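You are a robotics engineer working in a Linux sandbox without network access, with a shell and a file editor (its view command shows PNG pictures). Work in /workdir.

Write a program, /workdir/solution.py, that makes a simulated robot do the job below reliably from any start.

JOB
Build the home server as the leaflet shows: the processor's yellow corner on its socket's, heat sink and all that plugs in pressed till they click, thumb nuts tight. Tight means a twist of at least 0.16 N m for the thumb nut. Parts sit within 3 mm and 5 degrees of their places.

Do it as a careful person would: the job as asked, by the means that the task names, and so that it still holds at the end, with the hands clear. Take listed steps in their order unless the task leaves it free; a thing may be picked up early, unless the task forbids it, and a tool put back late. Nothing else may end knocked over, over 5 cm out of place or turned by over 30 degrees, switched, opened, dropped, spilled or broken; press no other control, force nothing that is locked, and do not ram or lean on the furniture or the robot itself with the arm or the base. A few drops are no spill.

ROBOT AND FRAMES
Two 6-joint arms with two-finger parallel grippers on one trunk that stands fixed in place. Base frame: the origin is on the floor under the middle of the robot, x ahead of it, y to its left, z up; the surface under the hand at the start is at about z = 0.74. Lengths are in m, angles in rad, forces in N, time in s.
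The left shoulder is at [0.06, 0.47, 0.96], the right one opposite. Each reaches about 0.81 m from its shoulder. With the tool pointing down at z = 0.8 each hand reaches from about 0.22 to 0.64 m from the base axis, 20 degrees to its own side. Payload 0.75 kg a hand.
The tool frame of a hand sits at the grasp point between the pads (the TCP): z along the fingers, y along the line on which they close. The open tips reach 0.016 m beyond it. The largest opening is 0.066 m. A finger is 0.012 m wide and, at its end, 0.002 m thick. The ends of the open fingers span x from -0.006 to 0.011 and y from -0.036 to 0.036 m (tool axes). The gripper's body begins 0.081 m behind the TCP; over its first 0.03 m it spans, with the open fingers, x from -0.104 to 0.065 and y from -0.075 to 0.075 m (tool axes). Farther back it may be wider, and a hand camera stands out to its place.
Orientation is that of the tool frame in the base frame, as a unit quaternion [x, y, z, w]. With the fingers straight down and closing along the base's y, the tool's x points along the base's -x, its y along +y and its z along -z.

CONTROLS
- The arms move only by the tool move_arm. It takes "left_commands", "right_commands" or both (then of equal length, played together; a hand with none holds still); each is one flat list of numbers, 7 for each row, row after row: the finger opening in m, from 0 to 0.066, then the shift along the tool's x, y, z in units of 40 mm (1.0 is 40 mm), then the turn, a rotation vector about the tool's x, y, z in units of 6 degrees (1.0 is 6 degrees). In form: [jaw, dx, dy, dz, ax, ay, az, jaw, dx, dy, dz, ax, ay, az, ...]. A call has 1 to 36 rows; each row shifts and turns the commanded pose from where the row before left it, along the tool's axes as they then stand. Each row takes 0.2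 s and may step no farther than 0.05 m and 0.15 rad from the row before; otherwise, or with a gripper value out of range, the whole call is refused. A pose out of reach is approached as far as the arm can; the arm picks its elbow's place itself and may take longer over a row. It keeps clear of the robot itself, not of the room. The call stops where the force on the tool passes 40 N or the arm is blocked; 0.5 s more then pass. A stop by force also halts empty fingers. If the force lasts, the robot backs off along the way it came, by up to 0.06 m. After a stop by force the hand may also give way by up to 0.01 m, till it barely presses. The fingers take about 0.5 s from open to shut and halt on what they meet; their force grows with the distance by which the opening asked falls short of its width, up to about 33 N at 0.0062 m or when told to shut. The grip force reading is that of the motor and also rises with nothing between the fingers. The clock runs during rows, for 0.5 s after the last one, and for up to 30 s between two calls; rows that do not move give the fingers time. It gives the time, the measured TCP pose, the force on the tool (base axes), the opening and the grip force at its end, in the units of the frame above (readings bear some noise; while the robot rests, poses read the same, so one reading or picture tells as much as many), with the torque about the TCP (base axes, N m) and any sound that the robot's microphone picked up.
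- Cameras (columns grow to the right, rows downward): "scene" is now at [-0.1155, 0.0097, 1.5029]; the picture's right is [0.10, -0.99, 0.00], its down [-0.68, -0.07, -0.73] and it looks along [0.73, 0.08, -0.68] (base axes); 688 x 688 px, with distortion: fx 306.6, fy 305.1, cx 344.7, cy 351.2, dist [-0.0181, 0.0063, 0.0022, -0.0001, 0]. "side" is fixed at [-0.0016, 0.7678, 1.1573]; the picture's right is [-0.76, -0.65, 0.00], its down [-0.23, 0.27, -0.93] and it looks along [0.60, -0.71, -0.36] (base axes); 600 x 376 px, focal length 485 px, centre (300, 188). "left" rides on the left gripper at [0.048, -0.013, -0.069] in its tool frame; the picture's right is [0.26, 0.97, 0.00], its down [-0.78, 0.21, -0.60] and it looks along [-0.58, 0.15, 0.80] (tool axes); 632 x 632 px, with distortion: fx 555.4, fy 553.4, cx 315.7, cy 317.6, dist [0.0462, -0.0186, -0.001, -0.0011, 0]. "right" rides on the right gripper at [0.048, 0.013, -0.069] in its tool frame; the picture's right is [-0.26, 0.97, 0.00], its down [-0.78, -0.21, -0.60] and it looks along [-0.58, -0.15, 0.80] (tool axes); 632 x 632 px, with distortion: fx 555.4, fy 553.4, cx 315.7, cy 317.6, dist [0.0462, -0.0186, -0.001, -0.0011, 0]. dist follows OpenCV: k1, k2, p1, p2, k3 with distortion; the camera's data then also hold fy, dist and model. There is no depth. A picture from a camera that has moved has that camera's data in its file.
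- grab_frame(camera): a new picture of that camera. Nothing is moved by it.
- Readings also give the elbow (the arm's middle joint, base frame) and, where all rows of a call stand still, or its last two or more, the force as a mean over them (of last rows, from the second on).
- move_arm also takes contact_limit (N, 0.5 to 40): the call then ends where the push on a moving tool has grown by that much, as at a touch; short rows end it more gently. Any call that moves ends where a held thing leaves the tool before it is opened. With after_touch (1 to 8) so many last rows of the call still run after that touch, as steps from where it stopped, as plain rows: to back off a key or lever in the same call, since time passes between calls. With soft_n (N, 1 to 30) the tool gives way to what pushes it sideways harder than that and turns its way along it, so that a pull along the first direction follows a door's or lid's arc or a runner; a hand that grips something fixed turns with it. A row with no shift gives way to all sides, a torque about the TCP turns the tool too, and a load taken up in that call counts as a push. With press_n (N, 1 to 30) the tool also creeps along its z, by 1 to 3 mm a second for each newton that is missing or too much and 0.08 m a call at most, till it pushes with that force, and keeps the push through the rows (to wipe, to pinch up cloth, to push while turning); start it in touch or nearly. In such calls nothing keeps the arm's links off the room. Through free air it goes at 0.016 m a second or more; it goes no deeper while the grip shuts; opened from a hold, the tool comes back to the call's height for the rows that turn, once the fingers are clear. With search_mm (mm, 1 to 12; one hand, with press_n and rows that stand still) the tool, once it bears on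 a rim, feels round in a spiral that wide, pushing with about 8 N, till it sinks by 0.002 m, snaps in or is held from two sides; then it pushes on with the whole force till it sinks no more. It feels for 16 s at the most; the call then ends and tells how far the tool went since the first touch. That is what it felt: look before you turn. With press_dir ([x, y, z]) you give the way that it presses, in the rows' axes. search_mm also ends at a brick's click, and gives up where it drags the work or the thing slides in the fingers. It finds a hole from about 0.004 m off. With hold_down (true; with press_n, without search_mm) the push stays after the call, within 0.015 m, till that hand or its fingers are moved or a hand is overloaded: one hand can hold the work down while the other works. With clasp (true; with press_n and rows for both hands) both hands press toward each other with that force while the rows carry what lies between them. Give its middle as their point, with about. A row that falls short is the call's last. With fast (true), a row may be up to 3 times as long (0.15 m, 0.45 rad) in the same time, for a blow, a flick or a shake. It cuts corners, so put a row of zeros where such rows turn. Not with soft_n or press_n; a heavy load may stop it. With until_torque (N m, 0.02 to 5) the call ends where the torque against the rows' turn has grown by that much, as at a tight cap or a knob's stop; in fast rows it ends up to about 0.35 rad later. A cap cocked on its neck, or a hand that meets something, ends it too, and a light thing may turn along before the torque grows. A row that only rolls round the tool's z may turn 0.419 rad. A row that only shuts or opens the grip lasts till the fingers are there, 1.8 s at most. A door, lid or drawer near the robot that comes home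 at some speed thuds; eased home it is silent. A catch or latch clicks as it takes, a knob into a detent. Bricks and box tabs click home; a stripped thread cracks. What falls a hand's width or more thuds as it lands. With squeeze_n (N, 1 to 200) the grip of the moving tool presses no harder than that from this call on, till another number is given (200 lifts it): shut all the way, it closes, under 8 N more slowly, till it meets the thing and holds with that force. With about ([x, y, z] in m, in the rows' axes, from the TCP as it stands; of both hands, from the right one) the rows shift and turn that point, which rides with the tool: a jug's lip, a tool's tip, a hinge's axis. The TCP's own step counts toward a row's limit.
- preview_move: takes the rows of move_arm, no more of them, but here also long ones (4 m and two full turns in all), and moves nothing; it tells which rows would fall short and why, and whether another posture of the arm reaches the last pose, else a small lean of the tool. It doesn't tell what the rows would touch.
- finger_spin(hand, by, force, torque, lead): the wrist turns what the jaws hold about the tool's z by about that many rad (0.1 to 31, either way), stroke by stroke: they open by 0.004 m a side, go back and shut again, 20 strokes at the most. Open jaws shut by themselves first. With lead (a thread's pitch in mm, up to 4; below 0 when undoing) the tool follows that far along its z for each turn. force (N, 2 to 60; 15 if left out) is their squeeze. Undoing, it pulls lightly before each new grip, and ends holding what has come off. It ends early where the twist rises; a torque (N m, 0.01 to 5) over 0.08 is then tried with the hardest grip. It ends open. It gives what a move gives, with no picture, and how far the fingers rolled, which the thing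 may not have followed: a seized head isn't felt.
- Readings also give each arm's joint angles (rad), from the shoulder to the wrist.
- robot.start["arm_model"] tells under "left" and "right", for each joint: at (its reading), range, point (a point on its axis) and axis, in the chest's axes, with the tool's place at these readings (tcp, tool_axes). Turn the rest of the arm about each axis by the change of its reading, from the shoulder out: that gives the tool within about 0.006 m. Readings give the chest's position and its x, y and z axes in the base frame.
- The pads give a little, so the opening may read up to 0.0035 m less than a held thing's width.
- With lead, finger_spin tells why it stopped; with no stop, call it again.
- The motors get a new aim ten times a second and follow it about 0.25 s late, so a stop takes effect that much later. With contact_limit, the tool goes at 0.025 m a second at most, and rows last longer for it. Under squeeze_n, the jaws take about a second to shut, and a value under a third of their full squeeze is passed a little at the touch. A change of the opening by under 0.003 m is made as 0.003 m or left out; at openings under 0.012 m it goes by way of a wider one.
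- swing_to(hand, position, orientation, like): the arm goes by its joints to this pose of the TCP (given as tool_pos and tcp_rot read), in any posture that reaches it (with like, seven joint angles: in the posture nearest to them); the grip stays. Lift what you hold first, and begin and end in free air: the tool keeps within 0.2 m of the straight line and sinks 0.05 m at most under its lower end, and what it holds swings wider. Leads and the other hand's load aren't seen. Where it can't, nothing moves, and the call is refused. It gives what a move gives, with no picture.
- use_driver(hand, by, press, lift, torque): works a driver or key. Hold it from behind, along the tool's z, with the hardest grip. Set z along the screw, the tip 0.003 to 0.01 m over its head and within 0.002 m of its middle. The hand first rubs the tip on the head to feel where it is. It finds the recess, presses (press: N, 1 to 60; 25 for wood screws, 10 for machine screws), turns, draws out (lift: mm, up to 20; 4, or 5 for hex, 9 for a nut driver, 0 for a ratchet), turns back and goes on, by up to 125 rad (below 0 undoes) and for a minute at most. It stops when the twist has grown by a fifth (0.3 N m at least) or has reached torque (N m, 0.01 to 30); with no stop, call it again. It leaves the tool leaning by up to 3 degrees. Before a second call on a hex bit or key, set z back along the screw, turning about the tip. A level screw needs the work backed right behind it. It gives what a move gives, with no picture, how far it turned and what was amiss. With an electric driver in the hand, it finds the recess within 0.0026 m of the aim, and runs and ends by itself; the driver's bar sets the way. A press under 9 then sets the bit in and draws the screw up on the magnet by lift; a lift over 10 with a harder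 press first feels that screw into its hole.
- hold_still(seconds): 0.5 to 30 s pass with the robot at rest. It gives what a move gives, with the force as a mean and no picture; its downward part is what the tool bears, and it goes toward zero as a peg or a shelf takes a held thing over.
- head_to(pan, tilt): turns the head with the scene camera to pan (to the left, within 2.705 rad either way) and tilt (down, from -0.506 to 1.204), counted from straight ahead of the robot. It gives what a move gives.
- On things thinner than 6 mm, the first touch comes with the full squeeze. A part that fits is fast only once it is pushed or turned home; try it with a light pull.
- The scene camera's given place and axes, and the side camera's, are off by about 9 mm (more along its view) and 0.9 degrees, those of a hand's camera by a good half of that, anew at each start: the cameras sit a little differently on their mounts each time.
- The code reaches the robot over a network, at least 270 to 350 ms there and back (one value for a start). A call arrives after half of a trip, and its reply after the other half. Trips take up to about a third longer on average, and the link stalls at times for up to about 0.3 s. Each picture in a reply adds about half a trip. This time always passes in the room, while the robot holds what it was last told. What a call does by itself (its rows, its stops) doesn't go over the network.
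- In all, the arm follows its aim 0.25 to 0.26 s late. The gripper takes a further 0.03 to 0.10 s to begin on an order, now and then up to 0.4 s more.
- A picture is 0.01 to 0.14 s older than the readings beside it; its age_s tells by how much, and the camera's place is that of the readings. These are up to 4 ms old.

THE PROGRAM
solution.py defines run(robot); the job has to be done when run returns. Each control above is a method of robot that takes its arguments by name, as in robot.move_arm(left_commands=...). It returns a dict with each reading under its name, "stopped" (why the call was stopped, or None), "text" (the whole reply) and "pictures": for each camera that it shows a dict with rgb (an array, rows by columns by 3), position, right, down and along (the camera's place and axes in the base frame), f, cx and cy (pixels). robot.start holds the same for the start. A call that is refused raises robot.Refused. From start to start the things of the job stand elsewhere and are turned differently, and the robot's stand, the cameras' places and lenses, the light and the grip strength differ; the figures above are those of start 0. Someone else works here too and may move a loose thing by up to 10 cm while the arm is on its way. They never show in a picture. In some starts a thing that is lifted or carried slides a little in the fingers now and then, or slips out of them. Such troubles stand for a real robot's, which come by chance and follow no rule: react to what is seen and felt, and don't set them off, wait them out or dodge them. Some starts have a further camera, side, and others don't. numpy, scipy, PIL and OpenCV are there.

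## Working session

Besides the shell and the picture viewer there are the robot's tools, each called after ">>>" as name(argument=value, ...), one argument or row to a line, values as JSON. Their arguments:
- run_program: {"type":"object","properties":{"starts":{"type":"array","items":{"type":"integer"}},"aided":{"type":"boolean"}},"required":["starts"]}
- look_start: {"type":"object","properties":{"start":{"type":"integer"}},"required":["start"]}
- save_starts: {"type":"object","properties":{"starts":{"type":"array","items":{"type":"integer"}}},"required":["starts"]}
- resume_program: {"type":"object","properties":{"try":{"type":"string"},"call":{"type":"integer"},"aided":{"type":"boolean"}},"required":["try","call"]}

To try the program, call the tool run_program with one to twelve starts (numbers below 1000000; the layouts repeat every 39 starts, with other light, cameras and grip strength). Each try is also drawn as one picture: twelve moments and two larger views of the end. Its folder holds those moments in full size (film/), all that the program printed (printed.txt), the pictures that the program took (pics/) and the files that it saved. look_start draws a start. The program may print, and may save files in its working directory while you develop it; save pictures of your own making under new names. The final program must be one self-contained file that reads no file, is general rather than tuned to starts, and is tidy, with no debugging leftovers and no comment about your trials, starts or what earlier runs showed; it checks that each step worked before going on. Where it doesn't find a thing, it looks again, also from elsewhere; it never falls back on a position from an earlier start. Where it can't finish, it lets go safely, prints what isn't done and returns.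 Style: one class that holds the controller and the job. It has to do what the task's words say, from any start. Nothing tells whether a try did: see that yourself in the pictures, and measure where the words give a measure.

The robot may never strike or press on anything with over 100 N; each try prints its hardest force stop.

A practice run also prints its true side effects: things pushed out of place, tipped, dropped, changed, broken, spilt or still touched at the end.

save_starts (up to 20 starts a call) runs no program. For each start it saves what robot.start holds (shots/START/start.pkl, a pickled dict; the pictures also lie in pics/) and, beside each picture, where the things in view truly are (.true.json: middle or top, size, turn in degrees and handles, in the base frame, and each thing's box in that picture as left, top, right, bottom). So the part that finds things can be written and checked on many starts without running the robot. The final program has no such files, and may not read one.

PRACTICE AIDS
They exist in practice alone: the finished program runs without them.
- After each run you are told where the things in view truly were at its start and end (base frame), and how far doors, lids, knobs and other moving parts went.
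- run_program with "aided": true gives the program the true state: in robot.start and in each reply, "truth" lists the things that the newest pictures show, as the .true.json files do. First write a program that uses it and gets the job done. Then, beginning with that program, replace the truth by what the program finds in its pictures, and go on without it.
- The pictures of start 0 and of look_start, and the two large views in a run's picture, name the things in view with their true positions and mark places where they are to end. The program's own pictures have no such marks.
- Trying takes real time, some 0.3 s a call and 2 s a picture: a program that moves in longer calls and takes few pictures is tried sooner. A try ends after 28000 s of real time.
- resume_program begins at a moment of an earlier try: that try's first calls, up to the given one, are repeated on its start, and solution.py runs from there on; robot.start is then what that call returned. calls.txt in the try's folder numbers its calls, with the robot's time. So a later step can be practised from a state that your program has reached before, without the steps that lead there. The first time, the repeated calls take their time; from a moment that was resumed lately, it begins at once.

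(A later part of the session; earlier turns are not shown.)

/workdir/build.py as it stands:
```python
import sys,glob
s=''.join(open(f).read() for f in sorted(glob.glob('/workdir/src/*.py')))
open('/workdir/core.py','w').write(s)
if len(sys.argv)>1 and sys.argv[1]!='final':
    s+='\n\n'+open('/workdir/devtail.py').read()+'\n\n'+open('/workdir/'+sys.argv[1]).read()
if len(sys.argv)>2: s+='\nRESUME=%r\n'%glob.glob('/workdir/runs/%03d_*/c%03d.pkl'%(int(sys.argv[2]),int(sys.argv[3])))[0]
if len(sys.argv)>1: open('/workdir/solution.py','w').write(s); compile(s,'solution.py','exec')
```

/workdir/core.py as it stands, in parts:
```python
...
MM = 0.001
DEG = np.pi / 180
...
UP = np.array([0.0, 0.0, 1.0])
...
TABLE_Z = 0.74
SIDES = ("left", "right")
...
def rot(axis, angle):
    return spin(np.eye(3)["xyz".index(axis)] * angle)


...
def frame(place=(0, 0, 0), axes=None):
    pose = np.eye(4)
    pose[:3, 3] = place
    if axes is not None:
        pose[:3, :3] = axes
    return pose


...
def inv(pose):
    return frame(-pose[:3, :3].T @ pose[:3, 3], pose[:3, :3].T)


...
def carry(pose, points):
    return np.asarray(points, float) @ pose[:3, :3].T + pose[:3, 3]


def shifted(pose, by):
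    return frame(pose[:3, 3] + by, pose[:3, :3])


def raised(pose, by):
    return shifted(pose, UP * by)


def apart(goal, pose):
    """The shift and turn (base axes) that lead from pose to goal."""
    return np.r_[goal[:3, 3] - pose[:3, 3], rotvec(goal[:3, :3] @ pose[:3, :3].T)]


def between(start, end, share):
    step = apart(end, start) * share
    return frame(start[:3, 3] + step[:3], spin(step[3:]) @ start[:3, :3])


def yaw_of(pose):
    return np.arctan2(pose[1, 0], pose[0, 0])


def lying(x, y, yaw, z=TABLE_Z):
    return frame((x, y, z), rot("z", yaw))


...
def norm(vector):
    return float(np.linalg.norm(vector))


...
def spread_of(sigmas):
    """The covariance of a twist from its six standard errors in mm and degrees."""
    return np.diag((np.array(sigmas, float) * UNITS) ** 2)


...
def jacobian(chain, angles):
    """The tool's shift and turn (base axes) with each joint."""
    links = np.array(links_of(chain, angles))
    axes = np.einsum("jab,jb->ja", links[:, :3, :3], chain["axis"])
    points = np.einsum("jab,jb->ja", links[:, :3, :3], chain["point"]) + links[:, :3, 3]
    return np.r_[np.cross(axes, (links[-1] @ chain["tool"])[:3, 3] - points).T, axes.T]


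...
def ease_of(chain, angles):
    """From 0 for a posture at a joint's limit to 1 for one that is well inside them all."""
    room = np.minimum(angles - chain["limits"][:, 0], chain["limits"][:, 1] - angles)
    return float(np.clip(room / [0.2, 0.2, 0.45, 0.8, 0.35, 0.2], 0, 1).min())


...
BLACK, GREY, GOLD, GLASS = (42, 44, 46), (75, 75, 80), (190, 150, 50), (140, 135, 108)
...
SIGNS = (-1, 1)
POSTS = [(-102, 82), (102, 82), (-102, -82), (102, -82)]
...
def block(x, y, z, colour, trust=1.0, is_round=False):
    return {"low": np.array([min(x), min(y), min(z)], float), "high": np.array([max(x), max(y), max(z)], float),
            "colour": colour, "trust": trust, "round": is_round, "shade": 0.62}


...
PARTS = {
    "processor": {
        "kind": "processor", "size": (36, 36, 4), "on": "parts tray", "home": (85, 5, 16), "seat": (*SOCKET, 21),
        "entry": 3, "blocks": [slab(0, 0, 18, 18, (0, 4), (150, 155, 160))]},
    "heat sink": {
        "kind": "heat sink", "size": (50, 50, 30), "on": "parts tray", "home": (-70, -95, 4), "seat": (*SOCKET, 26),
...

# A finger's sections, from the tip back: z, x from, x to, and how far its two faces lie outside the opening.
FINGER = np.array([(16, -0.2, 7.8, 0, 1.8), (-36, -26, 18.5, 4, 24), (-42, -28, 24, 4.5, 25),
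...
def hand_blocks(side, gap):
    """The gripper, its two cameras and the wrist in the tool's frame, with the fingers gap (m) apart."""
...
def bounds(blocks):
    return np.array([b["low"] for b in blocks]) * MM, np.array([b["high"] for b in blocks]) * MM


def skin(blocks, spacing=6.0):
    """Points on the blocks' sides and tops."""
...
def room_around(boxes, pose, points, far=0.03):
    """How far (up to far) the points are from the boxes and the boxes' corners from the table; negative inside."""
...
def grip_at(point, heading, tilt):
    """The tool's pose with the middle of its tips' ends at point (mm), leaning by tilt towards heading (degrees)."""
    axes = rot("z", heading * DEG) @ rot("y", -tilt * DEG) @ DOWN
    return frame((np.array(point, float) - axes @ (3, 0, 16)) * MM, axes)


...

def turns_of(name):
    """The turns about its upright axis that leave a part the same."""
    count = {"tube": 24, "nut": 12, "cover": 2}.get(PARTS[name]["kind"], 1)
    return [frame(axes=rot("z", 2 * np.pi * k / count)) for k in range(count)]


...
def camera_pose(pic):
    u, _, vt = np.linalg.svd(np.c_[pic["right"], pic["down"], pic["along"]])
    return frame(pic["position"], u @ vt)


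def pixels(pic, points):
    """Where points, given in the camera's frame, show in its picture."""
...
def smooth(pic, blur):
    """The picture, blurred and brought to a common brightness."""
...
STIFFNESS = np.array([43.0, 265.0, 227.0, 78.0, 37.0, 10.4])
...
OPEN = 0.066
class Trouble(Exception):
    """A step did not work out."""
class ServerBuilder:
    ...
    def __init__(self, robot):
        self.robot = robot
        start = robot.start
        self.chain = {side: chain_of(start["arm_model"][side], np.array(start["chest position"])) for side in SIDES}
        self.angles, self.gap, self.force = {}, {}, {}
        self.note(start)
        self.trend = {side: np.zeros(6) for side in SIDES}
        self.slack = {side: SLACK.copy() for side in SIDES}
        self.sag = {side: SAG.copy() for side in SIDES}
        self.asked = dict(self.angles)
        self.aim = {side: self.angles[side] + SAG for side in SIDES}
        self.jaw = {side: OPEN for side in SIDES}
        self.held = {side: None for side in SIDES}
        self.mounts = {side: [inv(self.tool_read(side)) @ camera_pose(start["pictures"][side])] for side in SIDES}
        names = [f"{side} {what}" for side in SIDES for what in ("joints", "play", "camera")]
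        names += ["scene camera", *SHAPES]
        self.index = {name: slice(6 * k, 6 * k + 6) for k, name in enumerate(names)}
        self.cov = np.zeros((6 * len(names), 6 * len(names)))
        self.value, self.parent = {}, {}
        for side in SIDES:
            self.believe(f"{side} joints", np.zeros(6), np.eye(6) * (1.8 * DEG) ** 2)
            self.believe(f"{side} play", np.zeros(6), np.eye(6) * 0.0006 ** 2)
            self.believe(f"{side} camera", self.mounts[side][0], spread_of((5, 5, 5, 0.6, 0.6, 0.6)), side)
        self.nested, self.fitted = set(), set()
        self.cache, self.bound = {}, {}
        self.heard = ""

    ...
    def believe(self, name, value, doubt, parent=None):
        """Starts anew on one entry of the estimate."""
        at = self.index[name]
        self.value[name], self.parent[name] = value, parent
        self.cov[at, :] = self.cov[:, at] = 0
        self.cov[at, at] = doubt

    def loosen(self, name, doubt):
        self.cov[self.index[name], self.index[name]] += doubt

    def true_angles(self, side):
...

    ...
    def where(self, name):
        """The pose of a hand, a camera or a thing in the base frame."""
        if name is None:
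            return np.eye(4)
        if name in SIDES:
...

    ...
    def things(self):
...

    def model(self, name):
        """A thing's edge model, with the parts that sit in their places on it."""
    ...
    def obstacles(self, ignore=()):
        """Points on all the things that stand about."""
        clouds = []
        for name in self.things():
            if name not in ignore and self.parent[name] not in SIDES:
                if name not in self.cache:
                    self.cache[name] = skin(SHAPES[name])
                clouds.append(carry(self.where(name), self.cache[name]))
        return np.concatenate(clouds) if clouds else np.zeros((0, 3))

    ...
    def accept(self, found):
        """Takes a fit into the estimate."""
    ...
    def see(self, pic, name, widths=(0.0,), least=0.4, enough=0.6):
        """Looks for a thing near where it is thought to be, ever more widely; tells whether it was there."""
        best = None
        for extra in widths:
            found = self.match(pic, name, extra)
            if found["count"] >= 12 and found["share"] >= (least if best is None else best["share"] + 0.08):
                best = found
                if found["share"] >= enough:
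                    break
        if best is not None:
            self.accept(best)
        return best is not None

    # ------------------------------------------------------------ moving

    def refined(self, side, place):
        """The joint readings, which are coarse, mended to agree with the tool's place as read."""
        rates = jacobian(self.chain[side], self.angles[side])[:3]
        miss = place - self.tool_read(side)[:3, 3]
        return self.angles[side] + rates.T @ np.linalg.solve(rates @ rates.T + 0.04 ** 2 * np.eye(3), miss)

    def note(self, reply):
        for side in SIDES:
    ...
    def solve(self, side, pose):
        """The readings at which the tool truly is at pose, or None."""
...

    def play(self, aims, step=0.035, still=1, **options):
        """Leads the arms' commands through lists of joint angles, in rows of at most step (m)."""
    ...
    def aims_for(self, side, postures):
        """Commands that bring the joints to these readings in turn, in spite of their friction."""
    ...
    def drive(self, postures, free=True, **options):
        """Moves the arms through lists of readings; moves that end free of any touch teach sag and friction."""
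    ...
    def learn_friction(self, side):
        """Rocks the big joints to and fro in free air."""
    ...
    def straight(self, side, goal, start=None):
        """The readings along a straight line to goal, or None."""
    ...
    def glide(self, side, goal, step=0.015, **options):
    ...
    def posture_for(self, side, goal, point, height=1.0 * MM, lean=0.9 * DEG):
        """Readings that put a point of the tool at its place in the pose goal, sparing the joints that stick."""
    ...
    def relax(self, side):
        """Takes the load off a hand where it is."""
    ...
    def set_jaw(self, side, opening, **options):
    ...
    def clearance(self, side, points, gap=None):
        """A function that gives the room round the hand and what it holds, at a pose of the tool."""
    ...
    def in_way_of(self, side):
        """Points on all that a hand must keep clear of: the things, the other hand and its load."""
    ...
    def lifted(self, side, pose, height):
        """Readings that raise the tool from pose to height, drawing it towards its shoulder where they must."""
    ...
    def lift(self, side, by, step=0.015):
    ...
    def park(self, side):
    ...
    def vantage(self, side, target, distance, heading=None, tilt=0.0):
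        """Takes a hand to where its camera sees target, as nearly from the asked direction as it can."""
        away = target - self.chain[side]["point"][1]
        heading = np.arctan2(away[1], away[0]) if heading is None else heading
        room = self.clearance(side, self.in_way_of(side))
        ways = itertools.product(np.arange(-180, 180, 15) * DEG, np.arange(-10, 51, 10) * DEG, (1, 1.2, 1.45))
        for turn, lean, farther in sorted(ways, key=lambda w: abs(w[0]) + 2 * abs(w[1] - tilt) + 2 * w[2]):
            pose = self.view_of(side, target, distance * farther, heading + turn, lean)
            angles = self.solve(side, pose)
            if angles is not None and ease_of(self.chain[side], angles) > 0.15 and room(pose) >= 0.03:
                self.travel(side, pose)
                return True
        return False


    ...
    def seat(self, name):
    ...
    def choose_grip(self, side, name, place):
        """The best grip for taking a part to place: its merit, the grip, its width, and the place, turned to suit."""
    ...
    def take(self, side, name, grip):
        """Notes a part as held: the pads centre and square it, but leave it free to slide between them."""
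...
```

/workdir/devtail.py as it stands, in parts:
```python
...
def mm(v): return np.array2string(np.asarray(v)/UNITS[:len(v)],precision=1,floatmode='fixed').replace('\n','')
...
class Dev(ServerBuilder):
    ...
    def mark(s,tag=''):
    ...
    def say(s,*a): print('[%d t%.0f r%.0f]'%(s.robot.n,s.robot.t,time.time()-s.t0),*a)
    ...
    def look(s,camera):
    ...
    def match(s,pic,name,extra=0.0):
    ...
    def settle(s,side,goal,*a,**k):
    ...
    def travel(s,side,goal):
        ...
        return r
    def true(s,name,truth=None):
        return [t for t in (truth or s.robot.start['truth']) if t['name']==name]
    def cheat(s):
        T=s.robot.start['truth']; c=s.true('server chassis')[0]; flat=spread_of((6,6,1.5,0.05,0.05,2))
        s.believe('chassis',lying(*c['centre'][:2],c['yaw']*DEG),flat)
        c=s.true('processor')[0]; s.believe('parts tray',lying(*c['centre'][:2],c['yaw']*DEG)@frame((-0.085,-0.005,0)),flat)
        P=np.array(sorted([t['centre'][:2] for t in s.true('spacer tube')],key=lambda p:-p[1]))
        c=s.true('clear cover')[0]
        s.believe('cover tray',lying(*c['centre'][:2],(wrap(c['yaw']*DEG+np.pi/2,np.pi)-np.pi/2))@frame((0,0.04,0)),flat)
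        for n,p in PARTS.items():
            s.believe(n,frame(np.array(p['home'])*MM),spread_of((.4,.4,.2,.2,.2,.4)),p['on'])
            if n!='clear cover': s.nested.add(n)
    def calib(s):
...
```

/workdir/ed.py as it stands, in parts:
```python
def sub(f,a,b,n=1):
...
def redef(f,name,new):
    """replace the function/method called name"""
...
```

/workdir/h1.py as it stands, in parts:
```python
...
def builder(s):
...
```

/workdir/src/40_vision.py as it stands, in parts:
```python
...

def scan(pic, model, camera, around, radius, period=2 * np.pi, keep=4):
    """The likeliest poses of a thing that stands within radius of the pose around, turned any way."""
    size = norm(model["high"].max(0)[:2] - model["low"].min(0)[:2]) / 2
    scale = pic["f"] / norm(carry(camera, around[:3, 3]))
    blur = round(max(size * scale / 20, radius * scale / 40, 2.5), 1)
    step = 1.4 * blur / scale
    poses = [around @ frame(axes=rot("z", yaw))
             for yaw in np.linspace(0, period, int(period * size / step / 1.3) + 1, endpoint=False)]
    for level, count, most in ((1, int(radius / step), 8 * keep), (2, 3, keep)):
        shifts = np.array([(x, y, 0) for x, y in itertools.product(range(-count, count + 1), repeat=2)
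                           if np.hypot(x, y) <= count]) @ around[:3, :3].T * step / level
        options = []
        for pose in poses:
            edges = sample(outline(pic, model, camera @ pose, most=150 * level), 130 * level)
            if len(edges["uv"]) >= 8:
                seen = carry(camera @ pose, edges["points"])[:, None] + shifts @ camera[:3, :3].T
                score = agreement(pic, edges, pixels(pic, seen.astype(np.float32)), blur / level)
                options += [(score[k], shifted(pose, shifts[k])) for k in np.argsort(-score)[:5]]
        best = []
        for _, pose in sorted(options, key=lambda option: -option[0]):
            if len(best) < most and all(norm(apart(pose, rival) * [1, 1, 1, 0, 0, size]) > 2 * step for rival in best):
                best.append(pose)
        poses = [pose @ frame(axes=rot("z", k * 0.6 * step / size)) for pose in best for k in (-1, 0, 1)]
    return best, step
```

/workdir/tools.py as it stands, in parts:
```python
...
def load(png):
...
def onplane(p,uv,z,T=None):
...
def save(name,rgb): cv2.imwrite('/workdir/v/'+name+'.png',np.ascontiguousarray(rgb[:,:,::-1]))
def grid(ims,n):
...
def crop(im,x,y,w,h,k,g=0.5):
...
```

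```bash
cd /workdir && python3 - <<'EOF'
from tools import *
ims=[]
for s in (25,33,32):
    p=load(f'shots/{s}/pics/000_scene.png'); ims.append(crop(p['rgb'],240,230,200,150,3,0.9))
save('a',grid(ims,3))
import core
from h1 import *
for s in range(39):
    d,st,T=builder(s); p=st['pictures']['scene']
    xs=np.arange(0.12,0.5,0.002); ys=np.arange(-0.4,0.4,0.01)
    P=np.stack(np.broadcast_arrays(xs[:,None],ys[None],0.74),-1)
    uv=pixels(p,carry(inv(camera_pose(p)),P)).astype(np.float32)
    prof=np.percentile(cv2.remap(smooth(p,1.0),uv,None,cv2.INTER_LINEAR)[...,2],70,axis=1)
    e=xs[np.argmax(prof>0.75*prof.max())]
    c=[t for t in T if t['name']=='processor'][0]['centre']; ch=[t for t in T if t['name']=='server chassis'][0]
    print(s,'edge %.3f cpu-edge %.3f'%(e,c[0]-e),'cpu',c[:2],'ch',ch['centre'][:2],round(ch['yaw']))
EOF
```

```text
0 edge 0.304 cpu-edge 0.196 cpu [0.5, 0.27] ch [0.502, 0.087] -87
1 edge 0.242 cpu-edge 0.202 cpu [0.444, 0.131] ch [0.458, -0.068] -90
2 edge 0.288 cpu-edge 0.212 cpu [0.5, 0.22] ch [0.475, 0.04] -90
3 edge 0.314 cpu-edge 0.174 cpu [0.488, 0.231] ch [0.501, 0.028] -93
4 edge 0.248 cpu-edge 0.194 cpu [0.442, 0.283] ch [0.465, 0.086] -86
5 edge 0.290 cpu-edge 0.198 cpu [0.488, 0.226] ch [0.483, 0.034] -84
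6 edge 0.288 cpu-edge 0.214 cpu [0.502, 0.129] ch [0.455, -0.075] -165
7 edge 0.250 cpu-edge 0.179 cpu [0.429, 0.278] ch [0.443, 0.079] -78
8 edge 0.298 cpu-edge 0.204 cpu [0.502, 0.23] ch [0.435, 0.032] -85
9 edge 0.298 cpu-edge 0.201 cpu [0.499, 0.281] ch [0.503, 0.076] -95
10 edge 0.262 cpu-edge 0.166 cpu [0.428, 0.233] ch [0.382, 0.027] 98
11 edge 0.276 cpu-edge 0.224 cpu [0.5, 0.17] ch [0.499, -0.02] -174
12 edge 0.350 cpu-edge 0.176 cpu [0.526, 0.224] ch [0.532, 0.028] -83
13 edge 0.292 cpu-edge 0.191 cpu [0.483, 0.082] ch [0.513, -0.132] 172
14 edge 0.260 cpu-edge 0.166 cpu [0.426, 0.122] ch [0.432, -0.067] -85
15 edge 0.352 cpu-edge 0.181 cpu [0.533, 0.075] ch [0.534, -0.127] 10
16 edge 0.246 cpu-edge 0.204 cpu [0.45, 0.17] ch [0.46, -0.017] -97
17 edge 0.240 cpu-edge 0.210 cpu [0.45, 0.12] ch [0.465, -0.07] -90
18 edge 0.348 cpu-edge 0.201 cpu [0.549, 0.282] ch [0.522, 0.076] -95
19 edge 0.346 cpu-edge 0.196 cpu [0.542, 0.229] ch [0.488, 0.025] 14
20 edge 0.228 cpu-edge 0.223 cpu [0.451, 0.224] ch [0.419, 0.035] 13
21 edge 0.332 cpu-edge 0.218 cpu [0.55, 0.28] ch [0.542, 0.078] -93
22 edge 0.244 cpu-edge 0.184 cpu [0.428, 0.233] ch [0.419, 0.032] -173
23 edge 0.320 cpu-edge 0.172 cpu [0.492, 0.277] ch [0.517, 0.072] -94
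24 edge 0.302 cpu-edge 0.189 cpu [0.491, 0.272] ch [0.472, 0.078] -95
25 edge 0.236 cpu-edge 0.200 cpu [0.436, 0.171] ch [0.415, -0.024] -178
26 edge 0.310 cpu-edge 0.190 cpu [0.5, 0.17] ch [0.461, -0.026] 7
27 edge 0.336 cpu-edge 0.204 cpu [0.54, 0.073] ch [0.481, -0.119] 15
28 edge 0.356 cpu-edge 0.167 cpu [0.523, 0.279] ch [0.545, 0.078] -88
29 edge 0.242 cpu-edge 0.207 cpu [0.449, 0.172] ch [0.446, -0.021] -85
30 edge 0.312 cpu-edge 0.188 cpu [0.5, 0.12] ch [0.515, -0.07] -90
31 edge 0.304 cpu-edge 0.174 cpu [0.478, 0.227] ch [0.518, 0.034] -85
32 edge 0.240 cpu-edge 0.188 cpu [0.428, 0.18] ch [0.454, -0.019] -83
33 edge 0.224 cpu-edge 0.178 cpu [0.402, 0.082] ch [0.379, -0.115] -96
34 edge 0.222 cpu-edge 0.178 cpu [0.4, 0.17] ch [0.377, -0.025] -86
35 edge 0.228 cpu-edge 0.172 cpu [0.4, 0.17] ch [0.404, -0.019] -89
36 edge 0.298 cpu-edge 0.204 cpu [0.502, 0.273] ch [0.479, 0.061] -5
37 edge 0.242 cpu-edge 0.200 cpu [0.442, 0.131] ch [0.452, -0.067] -94
38 edge 0.248 cpu-edge 0.198 cpu [0.446, 0.073] ch [0.445, -0.125] -86
```

View /workdir/v/a.png

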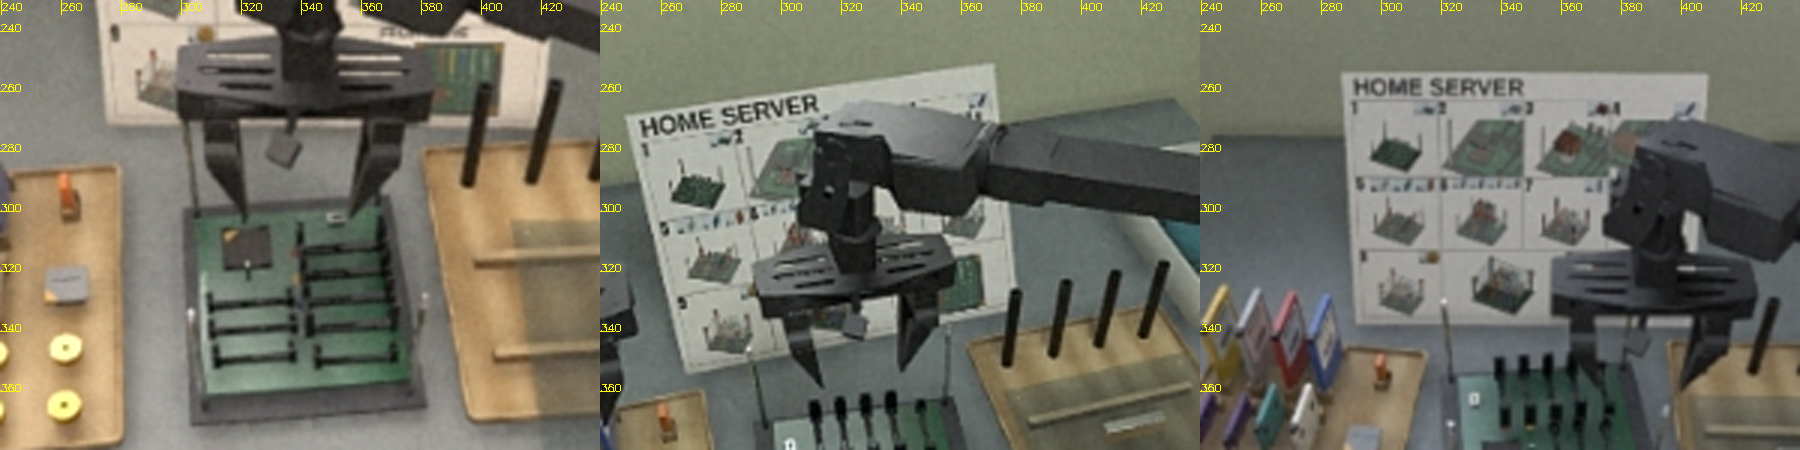

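```bash
cd /workdir && python3 - <<'EOF'
from tools import *
np.set_printoptions(suppress=True,precision=3)
for s,bl,br,tl,tr in ((33,(269,355),(380.5,331),(248.5,269),(371,252)),(32,(292,338.5),(404,339),(287,255),(409,255))):
    p=load(f'shots/{s}/pics/000_scene.png'); B=onplane(p,[bl,br],0.74); print(s,B, np.linalg.norm(B[0]-B[1]))
    for z in (0.88,0.92,0.96,1.0):
        Tp=onplane(p,[tl,tr],z); print(z,Tp[:,0],np.linalg.norm(Tp[0]-Tp[1]))
EOF
cat > pl.py <<'EOF'
from tools import *
import core,sys
from core import *
from h1 import builder
np.set_printoptions(suppress=True,precision=2,linewidth=200)
def scene(d,cx,cy,yaw,cpu):
    flat=spread_of((1,1,1,.1,.1,.1)); d.nested=set(); d.fitted=set()
    d.believe('chassis',lying(cx,cy,yaw*DEG),flat)
    d.believe('parts tray',lying(*cpu,-90*DEG)@frame((-0.085,-0.005,0)),flat)
    d.believe('cover tray',lying(cpu[0]-0.02,-0.28,-90*DEG),flat)
    for n,p in PARTS.items(): d.believe(n,frame(np.array(p['home'])*MM),flat,p['on'])
if __name__=='__main__':
  d,st,T=builder(7)
  for cx,cy,yaw in eval(sys.argv[1]):
    scene(d,cx,cy,yaw,(cx+0.135,0.23)); out=[]
    for n in PARTS:
        k=PARTS[n]['kind']
        side='right' if k in('tube','cover') or n in('thumb nut 2','thumb nut 4') else 'left'
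        if k=='nut' and side=='right': d.believe(n,frame((0,-0.06,0.13)),0,'chassis')
        m,g,w,place=d.choose_grip(side,n,d.seat(n)); out.append('%5.2f/%2.0f'%(m,np.arccos(-g[2,2])/DEG))
        d.believe(n,inv(d.where('chassis'))@place,0,'chassis')
    print(cx,cy,yaw,' '.join(out),flush=True)
EOF
(OMP_NUM_THREADS=1 python3 pl.py "[(x,y,-90) for x in (0.36,0.385) for y in (0,0.02,0.04)]" > /tmp/a.txt & OMP_NUM_THREADS=1 python3 pl.py "[(0.41,y,a) for a in (-90,-100) for y in (0,0.02,0.04)]" > /tmp/b.txt; wait); cat /tmp/a.txt /tmp/b.txt
```

```text
33 [[ 0.58   0.059  0.74 ]
 [ 0.589 -0.364  0.74 ]] 0.42332632512889423
0.88 [0.932 0.926] 0.5122222988482666
0.92 [0.863 0.858] 0.4789016093801731
0.96 [0.795 0.789] 0.4455809199120797
1.0 [0.726 0.721] 0.4122602304439863
32 [[ 0.612  0.231  0.74 ]
 [ 0.625 -0.192  0.74 ]] 0.42248709341084784
0.88 [0.977 0.997] 0.5236287954947592
0.92 [0.905 0.924] 0.48957717491308067
0.96 [0.834 0.852] 0.4555255543314024
1.0 [0.763 0.779] 0.42147393374972403
0.36 0 -90 -1.18/ 0  0.96/ 0  1.67/ 0  1.03/ 0  0.67/32  0.80/ 0  1.30/ 6  1.32/24  0.54/ 8  0.90/ 8  0.91/ 0  1.49/48  1.47/ 6  1.47/30  1.48/ 0  1.65/ 0  0.90/ 0  0.90/ 0  0.91/ 0  0.91/ 0
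0.36 0.02 -90 -1.18/ 0  0.96/ 0  1.67/ 0  1.03/ 0  1.32/24  1.56/ 0  1.30/ 6  1.50/16  0.90/ 8  0.91/ 0  0.91/ 0  1.35/48  1.47/12  1.47/30  1.48/ 0  1.66/ 6  0.90/ 0  0.90/ 0  0.91/ 0  0.91/ 0
0.36 0.04 -90 -1.18/ 0  0.96/ 0  1.67/ 0  1.03/ 0  1.53/16  1.64/ 0  1.30/ 6  1.57/ 8  0.91/ 0  0.91/ 0  0.91/ 0  1.24/54  1.44/12  1.50/36  1.48/ 0  1.64/12  0.90/ 0  0.65/ 0  0.91/ 0  0.65/ 0
0.385 0 -90 -1.18/ 0  0.96/ 0  1.67/ 0  0.86/ 0  0.30/40  0.63/16  1.07/12  1.10/24  0.27/ 8  0.79/ 8  0.89/ 0  1.36/48  1.47/12  1.47/30  1.48/ 0  1.66/ 6  0.90/ 0  0.90/ 0  0.91/ 0  0.91/ 0
0.385 0.02 -90 -1.18/ 0  0.96/ 0  1.68/ 0  1.03/ 0  0.99/24  1.20/ 0  1.07/12  1.33/24  0.61/ 8  0.90/ 8  0.91/ 0  1.30/60  1.42/12  1.49/36  1.48/ 0  1.64/12  0.90/ 0  0.82/ 0  0.91/ 0  0.83/ 0
0.385 0.04 -90 -1.18/ 0  0.96/ 0  1.68/ 0  1.03/ 0  1.43/24  1.62/ 0  1.07/12  1.50/16  0.90/ 8  0.91/ 0  0.91/ 0  1.13/60  1.43/18  1.50/42  1.48/ 0  1.62/18  0.91/ 0  0.25/ 0  0.91/ 0  0.25/ 0
0.41 0 -90 -1.18/ 0  0.96/ 0  1.68/ 0  0.54/ 0 -9.00/ 0  0.23/16  0.98/18  0.89/32 -1.16/16  0.57/ 8  0.90/ 8  1.36/60  1.46/18  1.46/30  1.48/ 6  1.64/12  0.68/ 0  0.68/ 0  0.91/ 0  0.91/ 0
0.41 0.02 -90 -1.18/ 0  0.96/ 0  1.68/ 0  0.98/ 0  0.77/32  0.83/16  0.98/18  1.26/24  0.34/ 8  0.80/ 8  0.90/ 8  1.04/54  1.43/18  1.49/36  1.48/ 6  1.62/18  0.91/ 0 -9.00/ 0  0.91/ 0  0.47/ 0
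0.41 0.04 -90 -1.18/ 0  0.96/ 0  1.68/ 0  1.03/ 0  1.19/24  1.35/ 0  0.98/18  1.26/16  0.83/ 8  0.90/ 8  0.90/ 8  0.98/60  1.45/24  1.52/42  1.48/ 6  1.61/24  0.91/ 0 -9.00/ 0  0.91/ 0 -9.00/ 0
0.41 0 -100 -1.18/ 0  0.95/ 0  1.68/ 0  0.87/ 0  0.74/32  0.86/16  0.98/18  1.28/24 -1.15/16  0.49/ 8  0.88/ 8  1.29/54  1.46/18  1.51/36  1.48/ 6  1.64/12 -9.00/ 0  0.71/ 0  0.90/ 0  0.71/ 0
0.41 0.02 -100 -1.18/ 0  0.95/ 0  1.68/ 0  1.04/ 0  1.18/24  1.04/ 0  0.98/18  1.33/24  0.38/ 8  0.82/ 8  0.91/ 8  1.10/54  1.46/18  1.54/42  1.48/ 6  1.63/18  0.34/ 0 -9.00/ 0  0.91/ 0 -9.00/ 0
0.41 0.04 -100 -1.18/ 0  0.95/ 0  1.68/ 0  1.04/ 0  1.56/24  1.55/ 0  0.98/18  1.46/16  0.86/ 8  0.91/ 8  0.91/ 8  1.01/60  1.46/18  1.45/48  1.48/ 6  1.55/18  0.75/ 0 -9.00/ 0  0.91/ 0 -9.00/ 0
```

```bash
cd /workdir && python3 - <<'EOF'
from ed import *
sub('m','''def turns_of(name):''','''def handles_of(name):
    """The ways to hold the chassis by a post, or a tray by its outer rim, so as to slide it; each with a cost."""
    if name != "chassis":
        across = 128.25 * (-1 if name == "parts tray" else 1)
        return [(grip_at((across, along, 6 + 4 * np.sin(tilt * DEG)), heading, tilt), abs(along - 10) / 70 + tilt / 90)
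                for along, heading, tilt in itertools.product(range(-80, 101, 10), (90, -90), (0, 15, 30))]
    grips = []
    for (x, y), heading, tilt in itertools.product(POSTS, range(0, 360, 20), (0, 25, 40, 55)):
        ahead = rot("z", heading * DEG)[:, 0] * (9 * np.sin(tilt * DEG) + 2 * (tilt > 0))
        grips.append((grip_at(ahead + (x, y, 58 - tilt / 4), heading, tilt), abs(tilt - 25) / 100))
    return grips


def turns_of(name):''')
sub('m','''# A finger's sections''','''STAND = [block((100, 190), (-400, 400), (780, 835), GREY)]

# A finger's sections''')
sub('c','''        clouds = []
        for name in self.things():''','''        clouds = [self.stand]
        for name in self.things():''')
sub('c',"        return np.concatenate(clouds) if clouds else np.zeros((0, 3))","        return np.concatenate(clouds)")
sub('c','''        self.cache, self.bound = {}, {}
''','''        self.cache, self.bound, self.shoved = {}, {}, {}
        self.stand = skin(STAND, 15)
''')
sub('c','''    # ------------------------------------------------------------ moving
''','''    def hunt(self, pic, name, around, radius, least=0.4, swing=np.pi):
        """Searches a picture for a thing that stands within radius of a pose, turned by up to swing either way."""
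        parent, before = self.parent[name], (self.value.get(name), self.cov.copy())
        guesses, step = scan(pic, self.model(name), inv(self.where(pic["camera"])), around, radius,
                             min(swing, np.pi / len(turns_of(name))))
        close, best = spread_of((step / MM / 2, step / MM / 2, 1, 0.05 + (name in PARTS), 0.05 + (name in PARTS), 2)), None
        for guess in guesses:
            self.believe(name, inv(self.where(parent)) @ guess, close, parent)
            found = self.match(pic, name)
            if found["count"] >= 12 and found["share"] >= (least if best is None else best["share"]):
                best = {**found, "guess": self.value[name]}
        if best is None:
            self.value[name], self.cov = before
            return False
        wide = spread_of((40, 40, 0, 0, 0, 15))
        self.believe(name, best["guess"], close, parent)
        self.accept({**best, "extra": wide, "doubt": best["doubt"] + wide})
        self.nested.discard(name)
        return True

    def locate(self, pic, name, least=0.4):
        """Looks for a thing where it was and, if it is not plainly there, wherever it may have been pushed to."""
        share = self.see(pic, name, [spread_of((s, s, 0, 0, 0, s / 3)) for s in (0.5, 4)], least)
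        return share > 0.55 or self.hunt(pic, name, self.where(name), 0.11, max(share + 0.1, least), 25 * DEG) or share > 0

    # ------------------------------------------------------------ moving
''')
sub('c','''"""Looks for a thing near where it is thought to be, ever more widely; tells whether it was there."""''','''"""Looks for a thing near where it is thought to be, ever more widely; gives the share of it found, or 0."""''')
sub('c','''        if best is not None:
            self.accept(best)
        return best is not None
''','''        if best is None:
            return 0.0
        self.accept(best)
        return best["share"]
''')
redef('c','bear','''
    def strain(self, side, point, force):
        """By how much the commands must lead the joints for a point of the tool to push with this force."""
        rates = jacobian(self.chain[side], self.true_angles(side))
        return rates.T @ np.r_[force, np.cross(self.where(side)[:3, :3] @ point, force)] / STIFFNESS

    def bear(self, side, goal, point, forces, guided=False, **options):
        """Leads the tool to goal and has its point push with each force in turn, by winding up the joints."""
        aim = self.aims_for(side, [self.posture_for(side, goal, point, *(2 * MM, 0.2 * DEG)[:2 * guided])])[0]
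        aims = [aim + self.strain(side, point, force) for force in forces]
        return self.play({side: aims}, **{"step": 0.012, "still": 2, **options})
''')
sub('c','''                self.travel(side, pose)
                return True''','''                self.travel(side, pose)
                return True''')
sub('c','''        room = self.clearance(side, self.in_way_of(side))
        ways =''','''        if not self.held[side]:
            self.jaw[side] = OPEN
        room = self.clearance(side, self.in_way_of(side))
        ways =''')
sub('v','period=2 * np.pi, keep=4','swing, keep=4')
sub('v','pose around, turned any way.','pose around, turned by up to swing.')
sub('v','''np.linspace(0, period, int(period * size / step / 1.3) + 1, endpoint=False)]''','''np.linspace(-swing, swing, 2 * int(swing * size / step / 1.3 + 1) + 1)]''')
sub('m','''.get(PARTS[name]["kind"], 1)''','''.get(PARTS[name]["kind"], 1) if name in PARTS else 1''')
EOF
cat > src/55_stage.py <<'EOF'

    # ------------------------------------------------------------ finding the things

    def survey(self):
        """Finds the chassis, the trays and the table's edge, and lets each hand learn its errors on them."""
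        for side in SIDES:
            self.park(side)
        for name, part in PARTS.items():
            self.parent[name] = part["on"]
        self.nested = set(PARTS) - {"clear cover"}
        pic = self.look("scene")
        middle = self.ground_point(pic)
        for name, aside in (("chassis", 0), ("parts tray", 0.28), ("cover tray", -0.28)):
            self.parent[name] = None
            if not self.hunt(pic, name, lying(0.47, aside + middle, 0), 0.2):
                raise Trouble(f"the {name} is not in sight")
            middle = self.where("chassis")[1, 3]
        for name, part in PARTS.items():
            self.believe(name, frame(np.array(part["home"]) * MM), spread_of((0.4, 0.4, 0.2, 0.2, 0.2, 0.4)), part["on"])
        for side, tray, inward in (("left", "parts tray", -1), ("right", "cover tray", 1)):
            for name, distance, heading, tilt in ((tray, 0.34, 20, 0), (tray, 0.25, -80, 0), (tray, 0.25, 110, 0),
                                                  (tray, 0.25, 30, 35), ("chassis", 0.28, 45, 10)):
                if self.vantage(side, self.where(name)[:3, 3] + 0.03 * UP, distance, inward * heading * DEG, tilt * DEG):
                    self.locate(self.look(side), name)
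            self.learn_friction(side)
            self.park(side)
        self.find("right", "clear cover")
        self.park("right")
        self.table_edge = self.near_edge(pic)

    def ground_point(self, pic):
        return 0.0

    def near_edge(self, pic):
        """Where the bright table top begins in front of the robot."""
        ahead, aside = np.arange(0.15, 0.5, 0.002), np.arange(-0.4, 0.4, 0.01)
        points = np.stack(np.broadcast_arrays(ahead[:, None], aside, TABLE_Z), -1)
        uv = pixels(pic, carry(inv(self.where(pic["camera"])), points)).astype(np.float32)
        blue = np.percentile(cv2.remap(smooth(pic, 1.0), uv, None, cv2.INTER_LINEAR)[..., 2], 70, axis=1)
        return ahead[np.argmax(blue > 0.75 * blue.max())]

    def find(self, side, name):
        """Looks for a thing from above, and from other sides if need be, till it is found."""
        place = self.where(name)
        outward = place[:3, 3] - self.chain[side]["point"][1]
        for turn, tilt in ((0, 0), (60, 10), (-60, 10)):
            heading = np.arctan2(outward[1], outward[0]) + turn * DEG
            if self.vantage(side, place[:3, 3], 0.24 if name in PARTS and name != "clear cover" else 0.38, heading, tilt * DEG):
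                pic = self.look(side)
                if self.parent[name]:
                    self.locate(pic, self.parent[name])
                share = self.see(pic, name, [spread_of((s, s, 0, 0, 0, s / 2)) for s in (0.5, 6)])
                if share > 0.65 or self.hunt(pic, name, self.where(name), 0.12, max(share + 0.05, 0.4)) or share:
                    return
        raise Trouble(f"the {name} is not to be found")

    # ------------------------------------------------------------ sliding the chassis and the trays

    def holds_on(self, side, name, path, opening):
        """The ways for a hand to hold a thing: how many poses of its path each can follow, a merit, and the grip."""
        points, aside = self.obstacles(), self.obstacles(ignore=[name, *(p for p in PARTS if self.parent[p] == name)])
        room, passing = (self.clearance(side, cloud[cloud[:, 2] > TABLE_Z + 0.015], opening) for cloud in (points, aside))
        options = []
        for grip, cost in handles_of(name):
            eases = []
            for pose in path:
                angles = self.solve(side, pose @ grip)
                if angles is None or ease_of(self.chain[side], angles) < 0.15:
                    break
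                eases.append(ease_of(self.chain[side], angles))
            merit = self.merit(side, [path[0] @ grip @ frame((0, 0, -back)) for back in (0, 0.025, 0.05)], room) if eases else 0
            if merit > 0:
                count = next((k for k in range(len(eases)) if passing(path[k] @ grip) < 0.008), len(eases))
                options.append((count, merit + min(eases) - cost, grip))
        return sorted(options, key=lambda option: option[:2], reverse=True)

    def choose_holds(self, sides, name, path, opening):
        """Grips for one hand, or for two that keep apart, and how many poses of the path they can follow."""
        hand = hand_blocks("left", opening)
        boxes, points = bounds(hand), skin(hand, 15)
        teams = itertools.product(*(self.holds_on(side, name, path, opening) for side in sides))
        for team in sorted(teams, key=lambda team: (min(h[0] for h in team), sum(h[1] for h in team)), reverse=True):
            count, grips = min(hold[0] for hold in team), [hold[2] for hold in team]
            if count < min(3, len(path)):
                break
            left, right = path[0] @ grips[0], path[0] @ grips[-1]
            spans = [(pose @ grips[0] - pose @ grips[-1])[1, 3] for pose in path[:count]]
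            if len(sides) == 1 or (min(spans) > 0.1 and room_around(boxes, left, carry(right, points)) >= 0.03):
                return count, dict(zip(sides, grips))
        raise Trouble(f"the {name} cannot be taken hold of")

    def haul(self, name, path, grips):
        """Leads what the hands hold along a path, learning on the way how hard each must pull."""
        point = np.array([0.003, 0, 0.008])
        grips = {side: inv(path[0]) @ self.where(side) for side in grips}
        pulls = {side: np.zeros(3) for side in grips}
        for k, pose in enumerate(path[1:] + path[-1:] * 4, 2):
            postures = {side: self.solve(side, pose @ grip) for side, grip in grips.items()}
            if any(angles is None for angles in postures.values()):
                break
            self.play({side: [self.aims_for(side, [angles])[0] + self.strain(side, point, pulls[side])]
                       for side, angles in postures.items()}, step=0.007, still=0)
            misses = {side: (carry(pose @ grip, point) - carry(self.where(side), point))[:2] for side, grip in grips.items()}
            worst = max(norm(miss) for miss in misses.values())
            self.hauled = (k, misses, pulls)
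            if (k >= len(path) and worst < 0.004) or worst > 0.07 or min(self.gap[side] for side in grips) < 0.001:
                break
            for side, miss in misses.items():
                give = jacobian(self.chain[side], self.true_angles(side))[:2]
                more = 0.8 * np.linalg.solve(give / STIFFNESS @ give.T, miss)
                pull = pulls[side][:2] + more * min(1, 8 / max(norm(more), 1))
                pulls[side][:2] = pull * min(1, 28 / max(norm(pull), 1))
        lag = np.mean([self.where(side)[:2, 3] - (pose @ grip)[:2, 3] for side, grip in grips.items()], 0)
        self.value[name] = shifted(pose, np.r_[lag, 0])
        self.loosen(name, spread_of((4, 4, 0, 0, 0, 3)))

    def shove(self, name, goal):
        """Slides the chassis with both hands, or a tray with one, towards goal."""
        sides = {"chassis": SIDES, "parts tray": SIDES[:1], "cover tray": SIDES[1:]}[name]
        start = self.where(name)
        span = apart(goal, start)
        count = int((norm(span[:2]) + 0.13 * abs(span[5])) / 0.018) + 1
        path = [between(start, goal, k / count) for k in range(count + 1)]
        opening = 0.03 if name == "chassis" else 0.014
        count, grips = self.choose_holds(sides, name, path, opening)
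        for side, grip in grips.items():
            self.reach_for(side, name, grip, opening)
        for side in sides:
            self.set_jaw(side, 0)
        self.haul(name, path[:count], grips)
        for side in sides:
            self.relax(side)
        for side in sides:
            self.set_jaw(side, opening)
            tool = self.where(side)
            self.drive({side: self.straight(side, tool @ frame((0, 0, -0.05))) or self.lifted(side, tool, tool[2, 3] + 0.05)},
                       step=0.015)
            self.locate(self.look(side), name)
        for side in sides[::-1]:
            self.park(side)
        self.shoved[name] = self.shoved.get(name, 0) + apart(self.where(name), start)

    def slide(self, name, goal, within, turn=np.pi):
        """Shoves a thing till it is within this distance and turn of goal."""
        for _ in range(5):
            miss = apart(goal, self.where(name))
            if norm(miss[:2]) < within and abs(miss[5]) < turn:
                return
            self.shove(name, goal)
        raise Trouble(f"the {name} does not slide into place")

    def make_room(self, low, high):
        """Slides the trays outward till the table is clear from y = low to y = high."""
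        for name, sign, limit, nearer in (("parts tray", 1, high, 0), ("cover tray", -1, low, 0.6)):
            for _ in range(3):
                tray = self.where(name)
                corners = carry(tray, [(s * 0.13, t * 0.15, 0) for s in SIGNS for t in SIGNS])
                need = (sign * (limit - corners[:, 1])).max()
                if need < 0.003:
                    break
                self.shove(name, shifted(tray, np.array([-nearer, sign, 0]) * (need + 0.006)))

    def stage(self):
        """Brings the chassis to where both arms reach all of it, with its front towards the robot."""
        chassis = self.where("chassis")
        work = lying(max(0.365, self.table_edge + 0.045), 0.02, -np.pi / 2, chassis[2, 3])
        askew = abs(apart(work, chassis)[5]) > 25 * DEG
        half = 0.16 if askew else 0.13
        self.make_room(work[1, 3] - half, work[1, 3] + half)
        if askew:
            self.slide("chassis", frame(work[:3, 3], chassis[:3, :3]), 0.012)
        self.slide("chassis", work, 0.008, 3 * DEG)
EOF
python3 - <<'EOF'
from ed import *
redef('p','pick','''
    def reach_for(self, side, name, grip, opening):
        """Takes the open fingers round a thing, after a last look at it from just short of there."""
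        self.jaw[side] = opening
        for back in (0.06, 0.05, 0.04):
            standoff = self.where(name) @ grip @ frame((0, 0, -back))
            if self.solve(side, standoff) is not None:
                break
        self.travel(side, standoff)
        pic = self.look(side)
        self.see(pic, self.parent[name] or name, [spread_of((1.5, 1.5, 0, 0, 0, 0.4))])
        if name in PARTS:
            self.see(pic, name, [spread_of((s, s, 0, 0, 0, s)) for s in (0.3, 3)])
        goal = self.where(name) @ grip
        self.settle(side, goal @ frame((0, 0, -0.032)), within=2 * MM, height=4 * MM)
        fine = name.endswith("tray") or PARTS.get(name, {}).get("kind") in ("processor", "nut")
        self.glide(side, raised(goal, fine * 0.003))
        self.settle(side, goal, within=1.5 * MM, height=0.7 * MM if fine else 2 * MM)

    def pick(self, side, name, grip, width):
        self.reach_for(side, name, grip, width + 0.012)
        self.set_jaw(side, 0)
        self.take(side, name, grip)
        self.lift(side, 0.028, step=0.008)
''')
sub('devtail.py','''    def true(s,name''','''    def play(s,aims,**k):
        r=super().play(aims,**k)
        if k.get('still')==0 and s.verbose and 'hauled' in s.__dict__: s.say('  haul',s.hauled[0],*['%s miss %s pull %s F %s gap %.1f'%(x[0],mm(s.hauled[1][x]),s.hauled[2][x][:2],s.force[x],s.gap[x]*1e3) for x in s.hauled[1]])
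        return r
    def choose_holds(s,sides,name,path,o):
        c,g=super().choose_holds(sides,name,path,o); s.say('HOLD',name,c,'of',len(path),*['%s %s tilt %.0f'%(x,mm(T[:3,3]),np.arccos(-T[2,2])/DEG) for x,T in g.items()],'goal',mm(path[-1][:2,3]),'%.1f'%(yaw_of(path[-1])/DEG)); return c,g
    def shove(s,name,goal):
        s.mark('shove '+name); s.__dict__.pop('hauled',0); super().shove(name,goal); s.pos(name)
    def pos(s,*names):
        for n in names: T=s.where(n); s.say('POS',n,mm(T[:3,3]),'yaw %.1f tilt %.1f'%(yaw_of(T)/DEG,np.arccos(min(T[2,2],1))/DEG))
    def true(s,name''')
EOF
cat > e9.py <<'EOF'
def experiment(d):
    if 'RESUME' not in globals():
        d.survey(); d.calib(); print('edge',d.table_edge); d.pos('chassis','parts tray','cover tray','clear cover'); d.mark('surveyed')
    d.stage(); d.mark('staged')
EOF
python3 build.py e9.py
```

```text
(no output)
```

>>> run_program(
  starts=[27],
  aided=true,
)

```text
start 27: the program ran to its end; ended at 98 s after 36 calls; force stops 0; side effects: none; picture: runs/026_start27/film.png
truly, at the start (base frame, m): server chassis middle [0.481, -0.119, 0.81], turned 15.0 degrees; processor middle [0.54, 0.073, 0.758], turned -91.0 degrees; spacer tube middle [0.625, -0.316, 0.803], turned -88.0 degrees; spacer tube middle [0.627, -0.376, 0.803], turned -88.0 degrees; spacer tube middle [0.629, -0.436, 0.803], turned -88.0 degrees; spacer tube middle [0.631, -0.496, 0.803], turned -88.0 degrees; clear cover middle [0.46, -0.436, 0.771], turned -176.0 degrees; heat sink middle [0.443, 0.23, 0.759], turned -91.0 degrees; memory module middle [0.543, 0.253, 0.762], turned -91.0 degrees; memory module middle [0.543, 0.213, 0.762], turned -91.0 degrees; boot stick middle [0.635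, 0.072, 0.765], turned -91.0 degrees; network card middle [0.542, 0.173, 0.775], turned -91.0 degrees; controller card middle [0.541, 0.133, 0.777], turned -91.0 degrees; red drive middle [0.637, 0.172, 0.797], turned -91.0 degrees; yellow drive middle [0.638, 0.252, 0.797], turned -91.0 degrees; blue drive middle [0.636, 0.132, 0.797], turned -91.0 degrees
truly, at the end (base frame, m): server chassis middle [0.481, -0.119, 0.81], turned 15.0 degrees; processor middle [0.54, 0.073, 0.758], turned -91.0 degrees; spacer tube middle [0.625, -0.316, 0.803], turned -88.0 degrees; spacer tube middle [0.627, -0.376, 0.803], turned -88.0 degrees; spacer tube middle [0.629, -0.436, 0.803], turned -88.0 degrees; spacer tube middle [0.631, -0.496, 0.803], turned -88.0 degrees; clear cover middle [0.46, -0.436, 0.771], turned -176.0 degrees; heat sink middle [0.443, 0.23, 0.759], turned -91.0 degrees; memory module middle [0.543, 0.253, 0.762], turned -91.0 degrees; memory module middle [0.543, 0.213, 0.762], turned -91.0 degrees; boot stick middle [0.635, 0.072, 0.765], turned -91.0 degrees; network card middle [0.542, 0.173, 0.775], turned -91.0 degrees; controller card middle [0.541, 0.133, 0.777], turned -91.0 degrees; red drive middle [0.637, 0.172, 0.797], turned -91.0 degrees; yellow drive middle [0.638, 0.252, 0.797], turned -91.0 degrees; blue drive middle [0.636, 0.132, 0.797], turned -91.0 degrees
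 0.1]
[35 t93 r54]  pic 12 right clear cover share 0.69 count 337 move [-0.7  2.1  0.8 -0.2  0.0  4.2] sd [0.2 0.1 0.4 0.2 0.2 0.1]
[35 t93 r54]  pic 12 right clear cover share 0.49 count 224 move [-1.9 -0.8 -1.2  2.0  0.9  0.6] sd [0.2 0.2 0.4 0.2 0.3 0.1]
[35 t93 r55]  pic 12 right clear cover share 0.31 count 131 move [-0.1 -8.5 -1.7 -3.1  0.4 -7.5] sd [0.2 0.2 0.5 0.2 0.2 0.1]
left joints [ 0.2  0.2 -0.4  1.8 -2.6  0.7] sd [0.09, 0.26, 0.35, 0.07, 0.15, 0.58] eye [ 55.6 -12.6 -76.3] sd [0.6 0.6 1.0 0.0 0.3 0.5]
right joints [ 0.5 -0.   0.2 -3.7  0.2  1.6] sd [0.1, 0.2, 0.23, 0.08, 0.12, 0.58] eye [ 46.4   9.5 -59.7] sd [0.7 0.5 0.7 0.1 0.3 0.5]
edge 0.3500000000000002
[36 t98 r56] POS chassis [ 483.8 -127.3  740.1] yaw 14.0 tilt 0.0
[36 t98 r56] POS parts tray [543.5 149.6 740.4] yaw -91.6 tilt 0.0
[36 t98 r56] POS cover tray [ 520.1 -419.3  739.3] yaw -88.6 tilt 0.0
[36 t98 r56] POS clear cover [ 459.1 -444.7  758.4] yaw -177.1 tilt 0.2
[36 t98 r56] MARK surveyed
[36 t98 r56] MARK shove parts tray
Traceback (most recent call last):
  File "solution.py", line 1550, in run
    try: experiment(d)
         ~~~~~~~~~~^^^
  File "solution.py", line 1579, in experiment
    d.stage(); d.mark('staged')
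    ~~~~~~~^^
  File "solution.py", line 1328, in stage
    self.make_room(work[1, 3] - half, work[1, 3] + half)
    ~~~~~~~~~~~~~~^^^^^^^^^^^^^^^^^^^^^^^^^^^^^^^^^^^^^^
  File "solution.py", line 1320, in make_room
    self.shove(name, shifted(tray, np.array([-nearer, sign, 0]) * (need + 0.006)))
    ~~~~~~~~~~^^^^^^^^^^^^^^^^^^^^^^^^^^^^^^^^^^^^^^^^^^^^^^^^^^^^^^^^^^^^^^^^^^^^
  File "solution.py", line 1529, in shove
    s.mark('shove '+name); s.__dict__.pop('hauled',0); super().shove(name,goal); s.pos(name)
                                                       ~~~~~~~~~~~~~^^^^^^^^^^^
  File "solution.py", line 1284, in shove
    count, grips = self.choose_holds(sides, name, path, opening)
                   ~~~~~~~~~~~~~~~~~^^^^^^^^^^^^^^^^^^^^^^^^^^^^
  File "solution.py", line 1527, in choose_holds
    c,g=super().choose_holds(sides,name,path,o); s.say('HOLD',name,c,'of',len(path),*['%s %s tilt %.0f'%(x,mm(T[:3,3]),np.arccos(-T[2,2])/DEG) for x,T in g.items()],'goal',mm(path[-1][:2,3]),'%.1f'%(yaw_of(path[-1])/DEG)); return c,g
        ~~~~~~~~~~~~~~~~~~~~^^^^^^^^^^^^^^^^^^^
  File "solution.py", line 1249, in choose_holds
    raise Trouble(f"the {name} cannot be taken hold of")
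<run_path>.Trouble: the parts tray cannot be taken hold of
[36 t98 r57] end
```

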